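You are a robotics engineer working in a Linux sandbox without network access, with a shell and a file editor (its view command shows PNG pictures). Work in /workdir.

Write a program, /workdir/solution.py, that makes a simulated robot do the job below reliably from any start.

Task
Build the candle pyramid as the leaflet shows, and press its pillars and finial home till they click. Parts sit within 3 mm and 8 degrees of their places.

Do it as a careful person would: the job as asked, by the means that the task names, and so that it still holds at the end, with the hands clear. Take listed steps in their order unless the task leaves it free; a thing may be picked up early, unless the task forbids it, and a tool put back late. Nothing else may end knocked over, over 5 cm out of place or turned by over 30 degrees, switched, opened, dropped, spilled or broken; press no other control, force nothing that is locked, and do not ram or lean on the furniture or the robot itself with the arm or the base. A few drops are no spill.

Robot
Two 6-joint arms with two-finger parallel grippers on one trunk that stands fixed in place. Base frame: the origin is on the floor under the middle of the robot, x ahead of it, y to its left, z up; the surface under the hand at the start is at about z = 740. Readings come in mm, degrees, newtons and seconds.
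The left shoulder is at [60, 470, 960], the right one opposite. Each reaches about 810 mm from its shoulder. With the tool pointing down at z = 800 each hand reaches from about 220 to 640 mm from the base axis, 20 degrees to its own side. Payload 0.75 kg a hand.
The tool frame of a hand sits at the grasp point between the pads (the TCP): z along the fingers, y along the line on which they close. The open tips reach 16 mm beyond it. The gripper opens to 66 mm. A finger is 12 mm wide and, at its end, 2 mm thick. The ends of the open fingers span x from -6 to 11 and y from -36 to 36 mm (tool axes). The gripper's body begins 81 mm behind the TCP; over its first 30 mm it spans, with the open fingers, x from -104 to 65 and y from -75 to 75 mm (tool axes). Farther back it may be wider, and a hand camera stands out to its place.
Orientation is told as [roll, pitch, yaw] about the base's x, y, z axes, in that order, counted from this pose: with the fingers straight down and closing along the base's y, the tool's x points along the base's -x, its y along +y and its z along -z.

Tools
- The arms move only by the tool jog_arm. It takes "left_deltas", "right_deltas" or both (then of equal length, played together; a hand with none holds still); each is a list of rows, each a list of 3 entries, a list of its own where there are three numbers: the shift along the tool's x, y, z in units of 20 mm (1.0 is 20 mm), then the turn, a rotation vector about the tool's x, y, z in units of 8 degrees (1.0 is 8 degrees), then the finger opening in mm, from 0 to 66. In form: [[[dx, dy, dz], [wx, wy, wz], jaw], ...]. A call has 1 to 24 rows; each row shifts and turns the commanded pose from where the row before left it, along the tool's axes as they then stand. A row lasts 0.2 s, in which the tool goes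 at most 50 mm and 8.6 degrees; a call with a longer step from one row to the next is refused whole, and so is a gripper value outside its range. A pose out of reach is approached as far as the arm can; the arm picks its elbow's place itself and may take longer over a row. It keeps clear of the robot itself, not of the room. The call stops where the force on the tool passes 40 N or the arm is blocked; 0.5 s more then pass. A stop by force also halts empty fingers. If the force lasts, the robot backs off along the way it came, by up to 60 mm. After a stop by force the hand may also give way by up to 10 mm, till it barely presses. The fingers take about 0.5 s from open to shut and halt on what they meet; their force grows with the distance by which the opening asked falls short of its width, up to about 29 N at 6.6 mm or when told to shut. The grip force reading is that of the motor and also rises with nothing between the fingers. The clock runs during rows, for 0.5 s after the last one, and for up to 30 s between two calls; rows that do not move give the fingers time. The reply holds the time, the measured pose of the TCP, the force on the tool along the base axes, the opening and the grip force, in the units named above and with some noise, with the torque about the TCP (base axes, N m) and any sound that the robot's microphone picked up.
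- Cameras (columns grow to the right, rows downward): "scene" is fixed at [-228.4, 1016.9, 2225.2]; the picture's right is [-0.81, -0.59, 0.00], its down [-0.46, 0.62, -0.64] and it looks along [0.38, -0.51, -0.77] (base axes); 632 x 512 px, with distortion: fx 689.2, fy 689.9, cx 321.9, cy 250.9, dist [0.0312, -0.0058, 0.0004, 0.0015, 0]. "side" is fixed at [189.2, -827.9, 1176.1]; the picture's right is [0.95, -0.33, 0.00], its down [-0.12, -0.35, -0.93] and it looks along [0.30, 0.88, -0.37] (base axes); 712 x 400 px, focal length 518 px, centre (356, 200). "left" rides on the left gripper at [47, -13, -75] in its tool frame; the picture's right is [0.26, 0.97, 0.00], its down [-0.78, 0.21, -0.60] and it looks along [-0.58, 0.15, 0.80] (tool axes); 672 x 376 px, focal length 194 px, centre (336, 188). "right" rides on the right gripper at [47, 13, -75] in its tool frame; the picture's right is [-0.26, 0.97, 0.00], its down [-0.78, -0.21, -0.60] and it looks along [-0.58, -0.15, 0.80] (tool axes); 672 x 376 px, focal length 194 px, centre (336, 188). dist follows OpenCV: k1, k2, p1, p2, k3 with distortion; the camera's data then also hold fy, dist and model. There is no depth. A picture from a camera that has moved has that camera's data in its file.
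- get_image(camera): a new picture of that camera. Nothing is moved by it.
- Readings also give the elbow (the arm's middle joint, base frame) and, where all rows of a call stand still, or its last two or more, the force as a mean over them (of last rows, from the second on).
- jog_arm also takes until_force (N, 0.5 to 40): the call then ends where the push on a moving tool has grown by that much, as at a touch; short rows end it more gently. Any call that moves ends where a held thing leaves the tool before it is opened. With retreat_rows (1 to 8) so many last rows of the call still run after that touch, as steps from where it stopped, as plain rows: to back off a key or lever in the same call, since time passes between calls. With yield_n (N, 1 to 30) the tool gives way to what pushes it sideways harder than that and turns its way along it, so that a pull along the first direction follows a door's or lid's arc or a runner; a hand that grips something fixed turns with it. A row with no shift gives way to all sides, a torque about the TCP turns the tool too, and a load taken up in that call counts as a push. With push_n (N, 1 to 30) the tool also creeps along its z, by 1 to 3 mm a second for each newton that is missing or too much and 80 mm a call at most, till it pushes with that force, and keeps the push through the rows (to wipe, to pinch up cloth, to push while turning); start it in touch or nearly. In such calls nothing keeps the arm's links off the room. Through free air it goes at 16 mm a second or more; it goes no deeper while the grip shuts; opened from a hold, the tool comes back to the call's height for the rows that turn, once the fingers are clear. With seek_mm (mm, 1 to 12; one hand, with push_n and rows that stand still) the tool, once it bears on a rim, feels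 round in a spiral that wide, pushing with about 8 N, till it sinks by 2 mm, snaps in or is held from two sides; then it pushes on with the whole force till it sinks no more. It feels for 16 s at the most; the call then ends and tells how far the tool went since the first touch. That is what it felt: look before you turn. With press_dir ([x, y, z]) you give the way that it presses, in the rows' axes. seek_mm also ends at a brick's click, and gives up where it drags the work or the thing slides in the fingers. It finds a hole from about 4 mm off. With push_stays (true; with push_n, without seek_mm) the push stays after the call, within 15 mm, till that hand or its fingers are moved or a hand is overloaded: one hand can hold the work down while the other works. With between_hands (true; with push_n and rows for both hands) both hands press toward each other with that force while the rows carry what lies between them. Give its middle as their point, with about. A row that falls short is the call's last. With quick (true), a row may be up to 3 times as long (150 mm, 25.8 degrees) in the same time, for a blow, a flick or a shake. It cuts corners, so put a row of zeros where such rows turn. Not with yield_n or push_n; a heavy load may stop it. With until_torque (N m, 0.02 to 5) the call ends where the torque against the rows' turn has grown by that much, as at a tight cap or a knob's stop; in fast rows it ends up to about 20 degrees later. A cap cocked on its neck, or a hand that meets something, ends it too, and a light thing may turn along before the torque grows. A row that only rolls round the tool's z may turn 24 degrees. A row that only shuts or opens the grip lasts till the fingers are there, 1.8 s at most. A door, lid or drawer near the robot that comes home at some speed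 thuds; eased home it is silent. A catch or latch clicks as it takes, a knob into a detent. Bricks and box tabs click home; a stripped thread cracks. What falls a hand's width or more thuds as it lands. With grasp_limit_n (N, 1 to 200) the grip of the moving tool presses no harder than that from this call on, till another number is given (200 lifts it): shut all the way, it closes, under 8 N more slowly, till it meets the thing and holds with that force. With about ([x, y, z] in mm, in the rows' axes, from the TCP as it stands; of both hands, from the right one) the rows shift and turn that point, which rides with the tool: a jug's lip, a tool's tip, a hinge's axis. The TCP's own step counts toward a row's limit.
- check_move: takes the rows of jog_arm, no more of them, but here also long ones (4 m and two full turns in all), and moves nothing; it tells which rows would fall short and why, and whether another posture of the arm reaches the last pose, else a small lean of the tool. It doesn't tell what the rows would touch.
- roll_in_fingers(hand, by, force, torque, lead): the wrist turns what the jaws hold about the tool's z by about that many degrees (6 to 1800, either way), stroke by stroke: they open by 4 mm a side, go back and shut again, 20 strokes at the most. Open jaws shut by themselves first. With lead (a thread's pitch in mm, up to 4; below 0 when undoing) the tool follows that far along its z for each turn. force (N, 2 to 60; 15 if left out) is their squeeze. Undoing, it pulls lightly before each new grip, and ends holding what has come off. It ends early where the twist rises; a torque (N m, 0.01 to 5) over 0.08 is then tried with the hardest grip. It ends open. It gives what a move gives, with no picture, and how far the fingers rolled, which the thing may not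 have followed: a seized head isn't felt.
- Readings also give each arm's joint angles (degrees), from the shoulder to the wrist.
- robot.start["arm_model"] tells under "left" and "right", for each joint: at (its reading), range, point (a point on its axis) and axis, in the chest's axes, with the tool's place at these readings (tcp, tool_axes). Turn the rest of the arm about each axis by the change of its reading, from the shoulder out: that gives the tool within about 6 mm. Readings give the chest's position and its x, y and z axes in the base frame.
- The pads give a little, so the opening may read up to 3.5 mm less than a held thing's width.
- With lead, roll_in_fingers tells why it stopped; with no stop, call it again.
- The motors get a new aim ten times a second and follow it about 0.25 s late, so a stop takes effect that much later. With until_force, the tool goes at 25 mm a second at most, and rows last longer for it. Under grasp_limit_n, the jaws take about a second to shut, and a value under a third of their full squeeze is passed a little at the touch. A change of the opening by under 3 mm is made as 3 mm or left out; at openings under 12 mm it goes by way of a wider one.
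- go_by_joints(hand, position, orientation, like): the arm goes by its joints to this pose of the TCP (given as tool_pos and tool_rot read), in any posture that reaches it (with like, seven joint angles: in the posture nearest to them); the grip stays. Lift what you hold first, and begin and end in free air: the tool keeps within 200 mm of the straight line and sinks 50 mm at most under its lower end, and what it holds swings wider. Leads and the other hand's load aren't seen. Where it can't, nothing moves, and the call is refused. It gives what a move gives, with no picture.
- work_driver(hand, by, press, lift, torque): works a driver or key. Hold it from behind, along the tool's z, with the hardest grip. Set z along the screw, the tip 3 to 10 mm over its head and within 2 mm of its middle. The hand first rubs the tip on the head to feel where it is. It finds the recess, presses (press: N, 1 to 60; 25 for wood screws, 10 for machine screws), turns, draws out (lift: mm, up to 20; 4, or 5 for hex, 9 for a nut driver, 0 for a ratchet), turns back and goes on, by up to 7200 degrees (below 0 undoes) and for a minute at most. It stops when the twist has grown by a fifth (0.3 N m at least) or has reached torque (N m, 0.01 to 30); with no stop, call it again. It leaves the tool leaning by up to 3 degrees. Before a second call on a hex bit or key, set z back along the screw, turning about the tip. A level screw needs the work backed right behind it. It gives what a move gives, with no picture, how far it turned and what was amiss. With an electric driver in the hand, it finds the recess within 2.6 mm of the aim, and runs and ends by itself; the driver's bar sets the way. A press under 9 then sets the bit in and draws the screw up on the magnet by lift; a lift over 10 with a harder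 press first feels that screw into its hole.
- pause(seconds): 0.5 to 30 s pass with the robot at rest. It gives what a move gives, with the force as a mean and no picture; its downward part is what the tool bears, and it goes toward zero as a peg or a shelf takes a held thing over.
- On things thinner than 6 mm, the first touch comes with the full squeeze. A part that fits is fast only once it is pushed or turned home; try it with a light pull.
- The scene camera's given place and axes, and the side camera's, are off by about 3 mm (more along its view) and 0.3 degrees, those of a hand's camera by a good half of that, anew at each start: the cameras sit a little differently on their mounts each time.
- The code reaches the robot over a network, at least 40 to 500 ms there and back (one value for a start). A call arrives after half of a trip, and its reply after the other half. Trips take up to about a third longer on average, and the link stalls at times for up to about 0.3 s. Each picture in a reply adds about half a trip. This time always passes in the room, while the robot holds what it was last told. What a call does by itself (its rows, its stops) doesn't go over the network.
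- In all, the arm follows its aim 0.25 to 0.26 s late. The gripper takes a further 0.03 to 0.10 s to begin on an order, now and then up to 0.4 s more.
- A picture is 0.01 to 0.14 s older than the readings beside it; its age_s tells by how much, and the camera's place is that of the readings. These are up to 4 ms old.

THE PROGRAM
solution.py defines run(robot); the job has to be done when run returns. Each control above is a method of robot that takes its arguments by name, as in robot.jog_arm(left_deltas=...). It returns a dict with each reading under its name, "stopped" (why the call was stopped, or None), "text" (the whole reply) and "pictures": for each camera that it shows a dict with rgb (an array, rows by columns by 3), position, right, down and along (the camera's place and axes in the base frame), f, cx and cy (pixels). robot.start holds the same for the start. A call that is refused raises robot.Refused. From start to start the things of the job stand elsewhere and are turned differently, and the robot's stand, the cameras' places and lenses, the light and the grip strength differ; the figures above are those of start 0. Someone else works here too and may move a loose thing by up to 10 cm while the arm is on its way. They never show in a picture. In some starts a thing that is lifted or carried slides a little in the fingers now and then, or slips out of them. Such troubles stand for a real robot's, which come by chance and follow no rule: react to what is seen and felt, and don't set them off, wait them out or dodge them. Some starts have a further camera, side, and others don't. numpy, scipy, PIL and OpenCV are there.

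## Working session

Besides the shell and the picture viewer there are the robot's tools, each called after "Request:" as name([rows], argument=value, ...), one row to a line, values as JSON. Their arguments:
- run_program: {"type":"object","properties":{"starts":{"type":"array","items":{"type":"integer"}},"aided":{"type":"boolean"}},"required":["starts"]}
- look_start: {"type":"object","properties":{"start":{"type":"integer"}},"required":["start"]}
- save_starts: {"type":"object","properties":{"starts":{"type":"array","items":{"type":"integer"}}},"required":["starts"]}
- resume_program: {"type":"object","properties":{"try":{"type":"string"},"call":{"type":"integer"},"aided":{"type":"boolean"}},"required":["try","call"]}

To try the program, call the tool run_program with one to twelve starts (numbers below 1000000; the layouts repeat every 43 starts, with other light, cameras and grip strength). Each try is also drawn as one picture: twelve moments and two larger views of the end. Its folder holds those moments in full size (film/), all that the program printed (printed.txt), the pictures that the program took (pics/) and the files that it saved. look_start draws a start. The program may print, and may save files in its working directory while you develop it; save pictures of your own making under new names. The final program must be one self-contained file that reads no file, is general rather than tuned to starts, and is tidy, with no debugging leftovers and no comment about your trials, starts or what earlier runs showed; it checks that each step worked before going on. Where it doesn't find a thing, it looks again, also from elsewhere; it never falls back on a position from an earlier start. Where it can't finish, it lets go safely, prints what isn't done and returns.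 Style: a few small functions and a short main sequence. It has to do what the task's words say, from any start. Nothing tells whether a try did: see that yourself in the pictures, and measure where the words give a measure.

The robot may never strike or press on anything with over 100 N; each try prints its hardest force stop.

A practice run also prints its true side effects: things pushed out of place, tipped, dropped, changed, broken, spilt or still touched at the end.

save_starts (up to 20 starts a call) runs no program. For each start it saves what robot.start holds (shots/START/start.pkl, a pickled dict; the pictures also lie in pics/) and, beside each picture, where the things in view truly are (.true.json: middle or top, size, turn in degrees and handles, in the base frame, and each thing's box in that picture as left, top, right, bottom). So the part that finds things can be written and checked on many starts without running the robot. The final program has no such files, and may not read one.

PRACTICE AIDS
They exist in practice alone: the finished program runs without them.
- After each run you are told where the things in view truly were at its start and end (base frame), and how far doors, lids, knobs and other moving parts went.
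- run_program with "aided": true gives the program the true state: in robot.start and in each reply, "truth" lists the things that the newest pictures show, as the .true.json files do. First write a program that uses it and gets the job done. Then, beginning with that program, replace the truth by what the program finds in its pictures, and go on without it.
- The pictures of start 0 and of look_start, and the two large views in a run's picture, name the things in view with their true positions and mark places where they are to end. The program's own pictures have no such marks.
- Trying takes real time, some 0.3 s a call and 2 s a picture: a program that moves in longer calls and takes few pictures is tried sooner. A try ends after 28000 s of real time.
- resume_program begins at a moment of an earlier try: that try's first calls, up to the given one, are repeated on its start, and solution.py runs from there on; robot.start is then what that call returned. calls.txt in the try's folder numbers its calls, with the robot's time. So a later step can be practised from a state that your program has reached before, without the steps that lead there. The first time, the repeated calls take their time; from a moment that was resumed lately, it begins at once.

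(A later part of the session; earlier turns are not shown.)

Request:
run_program(starts=[266,271,278,289,259,272,260,269,293,285,295,276])

```text
start 266: the program ran to its end; ended at 831 s after 479 calls; force stops 0; side effects: none; picture: runs/015_start266/film.png
truly, at the start (base frame, mm): pyramid base middle [489.0, -25.0, 755.0], turned -166.0 degrees; turntable middle [344.0, -238.0, 769.0], turned 2.0 degrees; wooden fir middle [532.0, -302.0, 776.0], turned -4.0 degrees; toadstool middle [439.0, -473.0, 762.0], turned -62.0 degrees; snowman middle [370.0, -369.0, 774.0], turned -71.0 degrees; pyramid candle middle [495.0, -240.0, 782.0], turned -90.0 degrees; pyramid candle middle [495.0, -302.0, 782.0], turned -90.0 degrees; pyramid candle middle [495.0, -364.0, 782.0], turned -90.0 degrees; pyramid candle middle [495.0, -426.0, 782.0], turned -90.0 degrees; brass spindle middle [577.0, -430.0, 817.0], turned -90.0 degrees; yoke middle [520.0, 229.0, 761.0], turned 7.0 degrees; rotor hub middle [329.0, 170.0, 762.0], turned -63.0 degrees; vane middle [328.0, 312.0, 766.0], turned -83.0 degrees; vane middle [376.0, 318.0, 766.0], turned -83.0 degrees; vane middle [424.0, 323.0, 766.0], turned -83.0 degrees; vane middle [471.0, 329.0, 766.0], turned -83.0 degrees
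truly, at the end (base frame, mm): pyramid base middle [346.0, -19.0, 755.0], turned 147.0 degrees; turntable middle [346.0, -20.0, 777.0], turned -62.0 degrees; wooden fir middle [377.0, -18.0, 807.0], turned 58.0 degrees; toadstool middle [329.0, 7.0, 800.0], turned 72.0 degrees; snowman middle [331.0, -47.0, 804.0], turned -104.0 degrees; pyramid candle middle [336.0, 58.0, 790.0], turned -16.0 degrees; pyramid candle middle [420.0, 4.0, 790.0], turned -32.0 degrees; pyramid candle middle [271.0, -43.0, 790.0], turned -44.0 degrees; pyramid candle middle [355.0, -97.0, 790.0], turned -32.0 degrees; brass spindle middle [346.0, -19.0, 846.0], turned -38.0 degrees; yoke middle [346.0, -19.0, 875.0], turned -33.0 degrees; rotor hub middle [347.0, -19.0, 914.0], turned -169.0 degrees; vane middle [327.0, 312.0, 766.0], turned -83.0 degrees; vane middle [374.0, 318.0, 766.0], turned -83.0 degrees; vane middle [422.0, 324.0, 766.0], turned -83.0 degrees; vane middle [396.0, 49.0, 755.0], turned -111.0 degrees
Not done: finial 1, and what comes after.
ok 830.8

start 271: the program ran to its end; ended at 957 s after 614 calls; force stops 0; side effects: pyramid vane on the floor; picture: runs/015_start271/film.png
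truly, at the start (base frame, mm): pyramid base middle [575.0, 69.0, 755.0], turned -92.0 degrees; turntable middle [382.0, -217.0, 769.0], turned 14.0 degrees; wooden fir middle [647.0, -209.0, 776.0], turned 128.0 degrees; toadstool middle [471.0, -360.0, 770.0], turned -122.0 degrees; snowman middle [482.0, -297.0, 774.0], turned -14.0 degrees; pyramid candle middle [563.0, -146.0, 782.0], turned -94.0 degrees; pyramid candle middle [559.0, -208.0, 782.0], turned -94.0 degrees; pyramid candle middle [555.0, -270.0, 782.0], turned -94.0 degrees; pyramid candle middle [551.0, -332.0, 782.0], turned -94.0 degrees; brass spindle middle [632.0, -341.0, 817.0], turned -94.0 degrees; yoke middle [576.0, 330.0, 761.0], turned -6.0 degrees; rotor hub middle [409.0, 283.0, 762.0], turned -24.0 degrees; vane middle [408.0, 453.0, 766.0], turned -96.0 degrees; vane middle [456.0, 448.0, 766.0], turned -96.0 degrees; vane middle [503.0, 443.0, 766.0], turned -96.0 degrees; vane middle [551.0, 438.0, 766.0], turned -96.0 degrees
truly, at the end (base frame, mm): pyramid base middle [406.0, 24.0, 755.0], turned -58.0 degrees; turntable middle [406.0, 24.0, 777.0], turned -44.0 degrees; wooden fir middle [434.0, 35.0, 806.0], turned -135.0 degrees; toadstool middle [382.0, 44.0, 801.0], turned -164.0 degrees; snowman middle [401.0, -6.0, 804.0], turned -24.0 degrees; pyramid candle middle [539.0, -82.0, 747.0], turned 136.0 degrees; pyramid candle middle [558.0, -208.0, 782.0], turned -94.0 degrees; pyramid candle middle [554.0, -270.0, 782.0], turned -94.0 degrees; pyramid candle middle [551.0, -332.0, 782.0], turned -94.0 degrees; brass spindle middle [406.0, 24.0, 846.0], turned -69.0 degrees; yoke middle [406.0, 24.0, 875.0], turned -58.0 degrees; rotor hub middle [407.0, 25.0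, 914.0], turned -110.0 degrees; vane middle [445.0, -22.0, 923.0], turned -50.0 degrees; vane middle [386.0, -32.0, 923.0], turned -110.0 degrees; vane middle [369.0, 71.0, 923.0], turned 130.0 degrees; vane middle [466.0, 35.0, 922.0], turned 10.0 degrees
Not done: finial 1, and what comes after.
ok 957.1

start 278: the program ran to its end; ended at 1220 s after 727 calls; force stops 1, the hardest at 45 N; side effects: none; picture: runs/015_start278/film.png
truly, at the start (base frame, mm): pyramid base middle [535.0, 42.0, 755.0], turned -92.0 degrees; turntable middle [437.0, -178.0, 769.0], turned 134.0 degrees; wooden fir middle [377.0, -311.0, 776.0], turned 17.0 degrees; toadstool middle [451.0, -361.0, 770.0], turned 48.0 degrees; snowman middle [416.0, -270.0, 774.0], turned -2.0 degrees; pyramid candle middle [538.0, -144.0, 782.0], turned -95.0 degrees; pyramid candle middle [533.0, -206.0, 782.0], turned -95.0 degrees; pyramid candle middle [527.0, -268.0, 782.0], turned -95.0 degrees; pyramid candle middle [522.0, -329.0, 782.0], turned -95.0 degrees; brass spindle middle [604.0, -340.0, 817.0], turned -95.0 degrees; yoke middle [582.0, 284.0, 761.0], turned -3.0 degrees; rotor hub middle [366.0, 295.0, 760.0], turned -160.0 degrees; vane middle [408.0, 399.0, 766.0], turned -93.0 degrees; vane middle [456.0, 397.0, 766.0], turned -93.0 degrees; vane middle [503.0, 394.0, 766.0], turned -93.0 degrees; vane middle [551.0, 391.0, 766.0], turned -93.0 degrees
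truly, at the end (base frame, mm): pyramid base middle [407.0, 27.0, 755.0], turned -56.0 degrees; turntable middle [407.0, 26.0, 777.0], turned 98.0 degrees; wooden fir middle [429.0, 47.0, 807.0], turned -29.0 degrees; toadstool middle [377.0, 35.0, 800.0], turned 15.0 degrees; snowman middle [414.0, -4.0, 804.0], turned -34.0 degrees; pyramid candle middle [484.0, 18.0, 790.0], turned -107.0 degrees; pyramid candle middle [329.0, 35.0, 790.0], turned -76.0 degrees; pyramid candle middle [384.0, -48.0, 790.0], turned -62.0 degrees; pyramid candle middle [429.0, 101.0, 790.0], turned -115.0 degrees; brass spindle middle [406.0, 27.0, 846.0], turned -55.0 degrees; yoke middle [406.0, 27.0, 875.0], turned -57.0 degrees; rotor hub middle [406.0, 28.0, 914.0], turned -72.0 degrees; vane middle [446.0, 73.0, 923.0], turned 48.0 degrees; vane middle [347.0, 40.0, 923.0], turned 168.0 degrees; vane middle [424.0, -29.0, 924.0], turned -72.0 degrees; vane middle [387.0, 85.0, 922.0], turned 108.0 degrees
Not done: finial 1, and what comes after.
ok 1220.1

start 289: the program ran to its end; ended at 939 s after 665 calls; force stops 0; side effects: none; picture: runs/015_start289/film.png
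truly, at the start (base frame, mm): pyramid base middle [534.0, 82.0, 755.0], turned 177.0 degrees; turntable middle [420.0, -119.0, 769.0], turned 148.0 degrees; wooden fir middle [353.0, -324.0, 768.0], turned 139.0 degrees; toadstool middle [477.0, -333.0, 770.0], turned -60.0 degrees; snowman middle [521.0, -245.0, 774.0], turned 14.0 degrees; pyramid candle middle [560.0, -138.0, 782.0], turned -91.0 degrees; pyramid candle middle [559.0, -200.0, 782.0], turned -91.0 degrees; pyramid candle middle [559.0, -262.0, 782.0], turned -91.0 degrees; pyramid candle middle [558.0, -324.0, 782.0], turned -91.0 degrees; brass spindle middle [640.0, -329.0, 817.0], turned -91.0 degrees; yoke middle [578.0, 336.0, 761.0], turned 10.0 degrees; rotor hub middle [389.0, 282.0, 762.0], turned -94.0 degrees; vane middle [383.0, 408.0, 766.0], turned -80.0 degrees; vane middle [430.0, 416.0, 766.0], turned -80.0 degrees; vane middle [477.0, 425.0, 766.0], turned -80.0 degrees; vane middle [524.0, 433.0, 766.0], turned -80.0 degrees
truly, at the end (base frame, mm): pyramid base middle [409.0, 77.0, 755.0], turned 147.0 degrees; turntable middle [409.0, 77.0, 777.0], turned 113.0 degrees; wooden fir middle [426.0, 103.0, 806.0], turned 95.0 degrees; toadstool middle [378.0, 78.0, 801.0], turned -93.0 degrees; snowman middle [424.0, 49.0, 804.0], turned 115.0 degrees; pyramid candle middle [335.0, 53.0, 790.0], turned -67.0 degrees; pyramid candle middle [419.0, -1.0, 790.0], turned -75.0 degrees; pyramid candle middle [400.0, 154.0, 790.0], turned -122.0 degrees; pyramid candle middle [484.0, 100.0, 790.0], turned -110.0 degrees; brass spindle middle [410.0, 76.0, 846.0], turned -81.0 degrees; yoke middle [409.0, 76.0, 875.0], turned -33.0 degrees; rotor hub middle [410.0, 76.0, 914.0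], turned 110.0 degrees; vane middle [391.0, 402.0, 766.0], turned -79.0 degrees; vane middle [438.0, 411.0, 766.0], turned -79.0 degrees; vane middle [480.0, 56.0, 765.0], turned 118.0 degrees; vane middle [431.0, 19.0, 923.0], turned -70.0 degrees
Not done: finial 1, and what comes after.
ok 939.4

start 259: the program ran to its end; ended at 508 s after 398 calls; force stops 0; side effects: pyramid candle on the floor; picture: runs/015_start259/film.png
truly, at the start (base frame, mm): pyramid base middle [573.0, -31.0, 755.0], turned -4.0 degrees; turntable middle [424.0, -242.0, 769.0], turned 117.0 degrees; wooden fir middle [353.0, -369.0, 768.0], turned -66.0 degrees; toadstool middle [520.0, -458.0, 770.0], turned 27.0 degrees; snowman middle [530.0, -395.0, 774.0], turned -170.0 degrees; pyramid candle middle [561.0, -255.0, 782.0], turned -89.0 degrees; pyramid candle middle [562.0, -317.0, 782.0], turned -89.0 degrees; pyramid candle middle [563.0, -379.0, 782.0], turned -89.0 degrees; pyramid candle middle [564.0, -441.0, 782.0], turned -89.0 degrees; brass spindle middle [646.0, -444.0, 817.0], turned -89.0 degrees; yoke middle [570.0, 215.0, 761.0], turned 0.0 degrees; rotor hub middle [409.0, 130.0, 762.0], turned 97.0 degrees; vane middle [338.0, 382.0, 749.0], turned -152.0 degrees; vane middle [438.0, 320.0, 766.0], turned -90.0 degrees; vane middle [486.0, 320.0, 766.0], turned -90.0 degrees; vane middle [534.0, 320.0, 766.0], turned -90.0 degrees
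truly, at the end (base frame, mm): pyramid base middle [418.0, -27.0, 755.0], turned -52.0 degrees; turntable middle [418.0, -27.0, 777.0], turned 177.0 degrees; wooden fir middle [402.0, -1.0, 807.0], turned -125.0 degrees; toadstool middle [403.0, -54.0, 800.0], turned 22.0 degrees; snowman middle [449.0, -26.0, 804.0], turned -91.0 degrees; pyramid candle middle [434.0, 49.0, 791.0], turned -20.0 degrees; pyramid candle middle [383.0, -271.0, 10.0], turned 58.0 degrees; pyramid candle middle [563.0, -379.0, 782.0], turned -89.0 degrees; pyramid candle middle [564.0, -441.0, 782.0], turned -89.0 degrees; brass spindle middle [647.0, -444.0, 817.0], turned -89.0 degrees; yoke middle [537.0, 111.0, 751.0], turned -48.0 degrees; rotor hub middle [409.0, 130.0, 762.0], turned 97.0 degrees; vane middle [338.0, 382.0, 749.0], turned -152.0 degrees; vane middle [438.0, 320.0, 766.0], turned -90.0 degrees; vane middle [486.0, 320.0, 766.0], turned -90.0 degrees; vane middle [534.0, 320.0, 766.0], turned -90.0 degrees
Not done: yoke 1, and what comes after.
ok 507.5

start 272: the program ran to its end; ended at 593 s after 420 calls; force stops 0; side effects: pyramid pillar on the floor; picture: runs/015_start272/film.png
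truly, at the start (base frame, mm): pyramid base middle [536.0, 42.0, 755.0], turned -86.0 degrees; turntable middle [390.0, -134.0, 769.0], turned -16.0 degrees; wooden fir middle [364.0, -362.0, 776.0], turned 67.0 degrees; toadstool middle [465.0, -323.0, 770.0], turned 133.0 degrees; snowman middle [480.0, -372.0, 766.0], turned 117.0 degrees; pyramid candle middle [528.0, -138.0, 782.0], turned -90.0 degrees; pyramid candle middle [528.0, -200.0, 782.0], turned -90.0 degrees; pyramid candle middle [528.0, -262.0, 782.0], turned -90.0 degrees; pyramid candle middle [528.0, -324.0, 782.0], turned -90.0 degrees; brass spindle middle [610.0, -328.0, 817.0], turned -90.0 degrees; yoke middle [585.0, 328.0, 761.0], turned -5.0 degrees; rotor hub middle [427.0, 349.0, 762.0], turned -128.0 degrees; vane middle [414.0, 449.0, 766.0], turned -95.0 degrees; vane middle [462.0, 444.0, 766.0], turned -95.0 degrees; vane middle [510.0, 440.0, 766.0], turned -95.0 degrees; vane middle [558.0, 436.0, 766.0], turned -95.0 degrees
truly, at the end (base frame, mm): pyramid base middle [406.0, 66.0, 755.0], turned -135.0 degrees; turntable middle [406.0, 66.0, 777.0], turned 93.0 degrees; wooden fir middle [430.0, 85.0, 807.0], turned 43.0 degrees; toadstool middle [377.0, 78.0, 800.0], turned 118.0 degrees; snowman middle [410.0, 35.0, 804.0], turned 107.0 degrees; pyramid candle middle [412.0, -12.0, 790.0], turned -87.0 degrees; pyramid candle middle [330.0, 45.0, 790.0], turned -89.0 degrees; pyramid candle middle [399.0, 144.0, 790.0], turned 15.0 degrees; pyramid candle middle [643.0, 96.0, 747.0], turned -11.0 degrees; brass spindle middle [611.0, -328.0, 816.0], turned -90.0 degrees; yoke middle [585.0, 328.0, 761.0], turned -5.0 degrees; rotor hub middle [427.0, 349.0, 762.0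], turned -128.0 degrees; vane middle [414.0, 449.0, 766.0], turned -95.0 degrees; vane middle [462.0, 444.0, 766.0], turned -95.0 degrees; vane middle [510.0, 440.0, 766.0], turned -95.0 degrees; vane middle [558.0, 436.0, 766.0], turned -95.0 degrees
Not done: pillar 1, and what comes after.
ok 593.4

start 260: the program ran to its end; ended at 720 s after 574 calls; force stops 0; side effects: none; picture: runs/015_start260/film.png
truly, at the start (base frame, mm): pyramid base middle [543.0, 75.0, 755.0], turned -23.0 degrees; turntable middle [380.0, -142.0, 769.0], turned -23.0 degrees; wooden fir middle [356.0, -335.0, 768.0], turned 35.0 degrees; toadstool middle [483.0, -321.0, 770.0], turned 107.0 degrees; snowman middle [592.0, -232.0, 774.0], turned -176.0 degrees; pyramid candle middle [545.0, -140.0, 782.0], turned -90.0 degrees; pyramid candle middle [545.0, -202.0, 782.0], turned -90.0 degrees; pyramid candle middle [545.0, -264.0, 782.0], turned -90.0 degrees; pyramid candle middle [545.0, -326.0, 782.0], turned -90.0 degrees; brass spindle middle [627.0, -330.0, 817.0], turned -90.0 degrees; yoke middle [575.0, 328.0, 761.0], turned 2.0 degrees; rotor hub middle [357.0, 321.0, 760.0], turned -29.0 degrees; vane middle [392.0, 428.0, 766.0], turned -88.0 degrees; vane middle [440.0, 429.0, 766.0], turned -88.0 degrees; vane middle [488.0, 431.0, 766.0], turned -88.0 degrees; vane middle [536.0, 432.0, 766.0], turned -88.0 degrees
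truly, at the end (base frame, mm): pyramid base middle [409.0, 57.0, 755.0], turned -33.0 degrees; turntable middle [409.0, 57.0, 777.0], turned -56.0 degrees; wooden fir middle [390.0, 81.0, 807.0], turned -2.0 degrees; toadstool middle [399.0, 28.0, 800.0], turned 86.0 degrees; snowman middle [440.0, 62.0, 804.0], turned -159.0 degrees; pyramid candle middle [418.0, -21.0, 790.0], turned -75.0 degrees; pyramid candle middle [335.0, 34.0, 790.0], turned -27.0 degrees; pyramid candle middle [484.0, 79.0, 790.0], turned -11.0 degrees; pyramid candle middle [401.0, 135.0, 790.0], turned -93.0 degrees; brass spindle middle [410.0, 57.0, 846.0], turned -45.0 degrees; yoke middle [410.0, 57.0, 875.0], turned -33.0 degrees; rotor hub middle [410.0, 56.0, 914.0], turned 42.0 degrees; vane middle [393.0, 427.0, 766.0], turned -88.0 degrees; vane middle [441.0, 429.0, 766.0], turned -88.0 degrees; vane middle [489.0, 431.0, 767.0], turned -88.0 degrees; vane middle [537.0, 432.0, 766.0], turned -88.0 degrees
The pyramid is built.
ok 720.4

start 269: the program ran to its end; ended at 846 s after 584 calls; force stops 1, the hardest at 40 N; side effects: none; picture: runs/015_start269/film.png
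truly, at the start (base frame, mm): pyramid base middle [534.0, 48.0, 755.0], turned -103.0 degrees; turntable middle [369.0, -148.0, 769.0], turned -98.0 degrees; wooden fir middle [368.0, -275.0, 776.0], turned 20.0 degrees; toadstool middle [513.0, -481.0, 750.0], turned 56.0 degrees; snowman middle [449.0, -249.0, 774.0], turned 13.0 degrees; pyramid candle middle [546.0, -149.0, 782.0], turned -94.0 degrees; pyramid candle middle [542.0, -210.0, 782.0], turned -94.0 degrees; pyramid candle middle [537.0, -272.0, 782.0], turned -94.0 degrees; pyramid candle middle [533.0, -334.0, 782.0], turned -94.0 degrees; brass spindle middle [614.0, -344.0, 817.0], turned -94.0 degrees; yoke middle [591.0, 322.0, 761.0], turned -2.0 degrees; rotor hub middle [650.0, 223.0, 761.0], turned 83.0 degrees; vane middle [343.0, 244.0, 750.0], turned -103.0 degrees; vane middle [365.0, 481.0, 750.0], turned 83.0 degrees; vane middle [510.0, 429.0, 766.0], turned -92.0 degrees; vane middle [558.0, 428.0, 766.0], turned -92.0 degrees
truly, at the end (base frame, mm): pyramid base middle [406.0, 47.0, 755.0], turned -57.0 degrees; turntable middle [406.0, 47.0, 777.0], turned -144.0 degrees; wooden fir middle [430.0, 67.0, 806.0], turned -28.0 degrees; toadstool middle [377.0, 57.0, 801.0], turned 12.0 degrees; snowman middle [413.0, 17.0, 804.0], turned -16.0 degrees; pyramid candle middle [329.0, 56.0, 790.0], turned -27.0 degrees; pyramid candle middle [484.0, 38.0, 790.0], turned -111.0 degrees; pyramid candle middle [383.0, -28.0, 790.0], turned -85.0 degrees; pyramid candle middle [429.0, 122.0, 790.0], turned -110.0 degrees; brass spindle middle [407.0, 47.0, 846.0], turned -46.0 degrees; yoke middle [407.0, 47.0, 875.0], turned -57.0 degrees; rotor hub middle [408.0, 46.0, 914.0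], turned 86.0 degrees; vane middle [343.0, 244.0, 750.0], turned -103.0 degrees; vane middle [341.0, 481.0, 750.0], turned 62.0 degrees; vane middle [510.0, 429.0, 766.0], turned -92.0 degrees; vane middle [558.0, 428.0, 766.0], turned -92.0 degrees
The pyramid is built.
ok 845.6

start 293: the program ran to its end; ended at 957 s after 667 calls; force stops 2, the hardest at 44 N; side effects: none; picture: runs/015_start293/film.png
truly, at the start (base frame, mm): pyramid base middle [504.0, 100.0, 755.0], turned -172.0 degrees; turntable middle [336.0, -120.0, 769.0], turned 144.0 degrees; wooden fir middle [327.0, -282.0, 776.0], turned 111.0 degrees; toadstool middle [440.0, -288.0, 770.0], turned 30.0 degrees; snowman middle [408.0, -213.0, 774.0], turned 136.0 degrees; pyramid candle middle [480.0, -99.0, 782.0], turned -88.0 degrees; pyramid candle middle [482.0, -161.0, 782.0], turned -88.0 degrees; pyramid candle middle [483.0, -223.0, 782.0], turned -88.0 degrees; pyramid candle middle [485.0, -285.0, 782.0], turned -88.0 degrees; brass spindle middle [568.0, -287.0, 817.0], turned -88.0 degrees; yoke middle [520.0, 365.0, 761.0], turned 0.0 degrees; rotor hub middle [372.0, 280.0, 762.0], turned 10.0 degrees; vane middle [346.0, 441.0, 751.0], turned -17.0 degrees; vane middle [305.0, 356.0, 752.0], turned -98.0 degrees; vane middle [385.0, 531.0, 759.0], turned -162.0 degrees; vane middle [484.0, 470.0, 766.0], turned -90.0 degrees
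truly, at the end (base frame, mm): pyramid base middle [357.0, 80.0, 755.0], turned 146.0 degrees; turntable middle [356.0, 80.0, 777.0], turned 107.0 degrees; wooden fir middle [326.0, 85.0, 806.0], turned 74.0 degrees; toadstool middle [368.0, 52.0, 801.0], turned 137.0 degrees; snowman middle [375.0, 105.0, 804.0], turned 107.0 degrees; pyramid candle middle [365.0, 2.0, 790.0], turned -78.0 degrees; pyramid candle middle [281.0, 58.0, 790.0], turned -92.0 degrees; pyramid candle middle [402.0, 57.0, 773.0], turned 91.0 degrees; pyramid candle middle [485.0, -285.0, 782.0], turned -88.0 degrees; brass spindle middle [356.0, 81.0, 847.0], turned -51.0 degrees; yoke middle [357.0, 80.0, 875.0], turned -34.0 degrees; rotor hub middle [356.0, 81.0, 914.0], turned -12.0 degrees; vane middle [316.0, 36.0, 923.0], turned -132.0 degrees; vane middle [308.0, 355.0, 752.0], turned -95.0 degrees; vane middle [338.0, 138.0, 923.0], turned 108.0 degrees; vane middle [497.0, 460.0, 766.0], turned -92.0 degrees
The pyramid is built.
ok 956.8

start 285: the program ran to its end; ended at 778 s after 594 calls; force stops 1, the hardest at 44 N; side effects: none; picture: runs/015_start285/film.png
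truly, at the start (base frame, mm): pyramid base middle [540.0, -31.0, 755.0], turned -2.0 degrees; turntable middle [358.0, -282.0, 761.0], turned -58.0 degrees; wooden fir middle [382.0, -391.0, 776.0], turned -74.0 degrees; toadstool middle [597.0, -465.0, 770.0], turned -8.0 degrees; snowman middle [511.0, -355.0, 774.0], turned 168.0 degrees; pyramid candle middle [559.0, -245.0, 782.0], turned -89.0 degrees; pyramid candle middle [560.0, -307.0, 782.0], turned -89.0 degrees; pyramid candle middle [561.0, -369.0, 782.0], turned -89.0 degrees; pyramid candle middle [562.0, -431.0, 782.0], turned -89.0 degrees; brass spindle middle [644.0, -434.0, 817.0], turned -89.0 degrees; yoke middle [583.0, 214.0, 761.0], turned -5.0 degrees; rotor hub middle [406.0, 183.0, 762.0], turned -122.0 degrees; vane middle [413.0, 335.0, 766.0], turned -95.0 degrees; vane middle [461.0, 330.0, 766.0], turned -95.0 degrees; vane middle [509.0, 326.0, 766.0], turned -95.0 degrees; vane middle [557.0, 322.0, 766.0], turned -95.0 degrees
truly, at the end (base frame, mm): pyramid base middle [407.0, -3.0, 755.0], turned -32.0 degrees; turntable middle [407.0, -3.0, 777.0], turned -116.0 degrees; wooden fir middle [426.0, -27.0, 807.0], turned -93.0 degrees; toadstool middle [418.0, 25.0, 801.0], turned 1.0 degrees; snowman middle [376.0, -8.0, 804.0], turned -115.0 degrees; pyramid candle middle [481.0, 22.0, 790.0], turned -107.0 degrees; pyramid candle middle [396.0, 74.0, 790.0], turned -64.0 degrees; pyramid candle middle [418.0, -80.0, 790.0], turned -44.0 degrees; pyramid candle middle [333.0, -28.0, 790.0], turned -49.0 degrees; brass spindle middle [406.0, -3.0, 846.0], turned -38.0 degrees; yoke middle [407.0, -3.0, 875.0], turned -32.0 degrees; rotor hub middle [406.0, -4.0, 914.0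], turned -113.0 degrees; vane middle [414.0, 335.0, 766.0], turned -95.0 degrees; vane middle [461.0, 330.0, 766.0], turned -95.0 degrees; vane middle [509.0, 326.0, 766.0], turned -95.0 degrees; vane middle [557.0, 322.0, 766.0], turned -95.0 degrees
The pyramid is built.
ok 777.7

start 295: the program ran to its end; ended at 987 s after 588 calls; force stops 1, the hardest at 40 N; side effects: none; picture: runs/015_start295/film.png
truly, at the start (base frame, mm): pyramid base middle [573.0, 4.0, 755.0], turned -96.0 degrees; turntable middle [348.0, -185.0, 760.0], turned -119.0 degrees; wooden fir middle [356.0, -361.0, 768.0], turned 131.0 degrees; toadstool middle [455.0, -428.0, 762.0], turned 167.0 degrees; snowman middle [591.0, -424.0, 766.0], turned -164.0 degrees; pyramid candle middle [545.0, -190.0, 782.0], turned -90.0 degrees; pyramid candle middle [545.0, -252.0, 782.0], turned -90.0 degrees; pyramid candle middle [545.0, -314.0, 782.0], turned -90.0 degrees; pyramid candle middle [545.0, -376.0, 782.0], turned -90.0 degrees; brass spindle middle [627.0, -380.0, 817.0], turned -90.0 degrees; yoke middle [570.0, 265.0, 761.0], turned 0.0 degrees; rotor hub middle [374.0, 202.0, 762.0], turned 138.0 degrees; vane middle [390.0, 370.0, 766.0], turned -90.0 degrees; vane middle [438.0, 370.0, 766.0], turned -90.0 degrees; vane middle [486.0, 370.0, 766.0], turned -90.0 degrees; vane middle [534.0, 370.0, 766.0], turned -90.0 degrees
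truly, at the end (base frame, mm): pyramid base middle [406.0, 6.0, 755.0], turned -57.0 degrees; turntable middle [406.0, 6.0, 777.0], turned 8.0 degrees; wooden fir middle [376.0, -1.0, 806.0], turned -113.0 degrees; toadstool middle [427.0, -17.0, 800.0], turned 153.0 degrees; snowman middle [415.0, 36.0, 804.0], turned -152.0 degrees; pyramid candle middle [484.0, -3.0, 790.0], turned -105.0 degrees; pyramid candle middle [328.0, 16.0, 790.0], turned -61.0 degrees; pyramid candle middle [382.0, -68.0, 790.0], turned -125.0 degrees; pyramid candle middle [429.0, 81.0, 790.0], turned -11.0 degrees; brass spindle middle [406.0, 6.0, 846.0], turned -45.0 degrees; yoke middle [406.0, 6.0, 875.0], turned -57.0 degrees; rotor hub middle [406.0, 6.0, 914.0], turned 65.0 degrees; vane middle [389.0, 371.0, 766.0], turned -90.0 degrees; vane middle [437.0, 372.0, 766.0], turned -90.0 degrees; vane middle [485.0, 372.0, 766.0], turned -90.0 degrees; vane middle [533.0, 373.0, 766.0], turned -90.0 degrees
Not done: finial 1, and what comes after.
ok 987.3

start 276: the program ran to its end; ended at 825 s after 575 calls; force stops 1, the hardest at 40 N; side effects: none; picture: runs/015_start276/film.png
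truly, at the start (base frame, mm): pyramid base middle [551.0, -44.0, 755.0], turned -81.0 degrees; turntable middle [395.0, -259.0, 769.0], turned -49.0 degrees; wooden fir middle [367.0, -409.0, 776.0], turned -123.0 degrees; toadstool middle [429.0, -405.0, 770.0], turned -61.0 degrees; snowman middle [413.0, -531.0, 751.0], turned 0.0 degrees; pyramid candle middle [539.0, -244.0, 782.0], turned -89.0 degrees; pyramid candle middle [541.0, -306.0, 782.0], turned -89.0 degrees; pyramid candle middle [542.0, -368.0, 782.0], turned -89.0 degrees; pyramid candle middle [544.0, -430.0, 782.0], turned -89.0 degrees; brass spindle middle [626.0, -431.0, 817.0], turned -89.0 degrees; yoke middle [576.0, 214.0, 761.0], turned 2.0 degrees; rotor hub middle [374.0, 172.0, 762.0], turned -175.0 degrees; vane middle [342.0, 264.0, 750.0], turned -98.0 degrees; vane middle [440.0, 314.0, 766.0], turned -88.0 degrees; vane middle [488.0, 316.0, 766.0], turned -88.0 degrees; vane middle [536.0, 318.0, 766.0], turned -88.0 degrees
truly, at the end (base frame, mm): pyramid base middle [405.0, -11.0, 755.0], turned -33.0 degrees; turntable middle [405.0, -11.0, 777.0], turned 34.0 degrees; wooden fir middle [400.0, 19.0, 806.0], turned -11.0 degrees; toadstool middle [381.0, -30.0, 800.0], turned 51.0 degrees; snowman middle [433.0, -22.0, 804.0], turned 178.0 degrees; pyramid candle middle [479.0, 12.0, 790.0], turned -24.0 degrees; pyramid candle middle [395.0, 66.0, 790.0], turned -10.0 degrees; pyramid candle middle [414.0, -88.0, 790.0], turned -36.0 degrees; pyramid candle middle [330.0, -34.0, 790.0], turned -26.0 degrees; brass spindle middle [404.0, -11.0, 846.0], turned -43.0 degrees; yoke middle [404.0, -11.0, 875.0], turned -33.0 degrees; rotor hub middle [404.0, -10.0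, 914.0], turned -132.0 degrees; vane middle [416.0, 149.0, 758.0], turned 145.0 degrees; vane middle [441.0, 314.0, 766.0], turned -88.0 degrees; vane middle [489.0, 316.0, 766.0], turned -88.0 degrees; vane middle [537.0, 318.0, 766.0], turned -88.0 degrees
The pyramid is built.
ok 824.5
```

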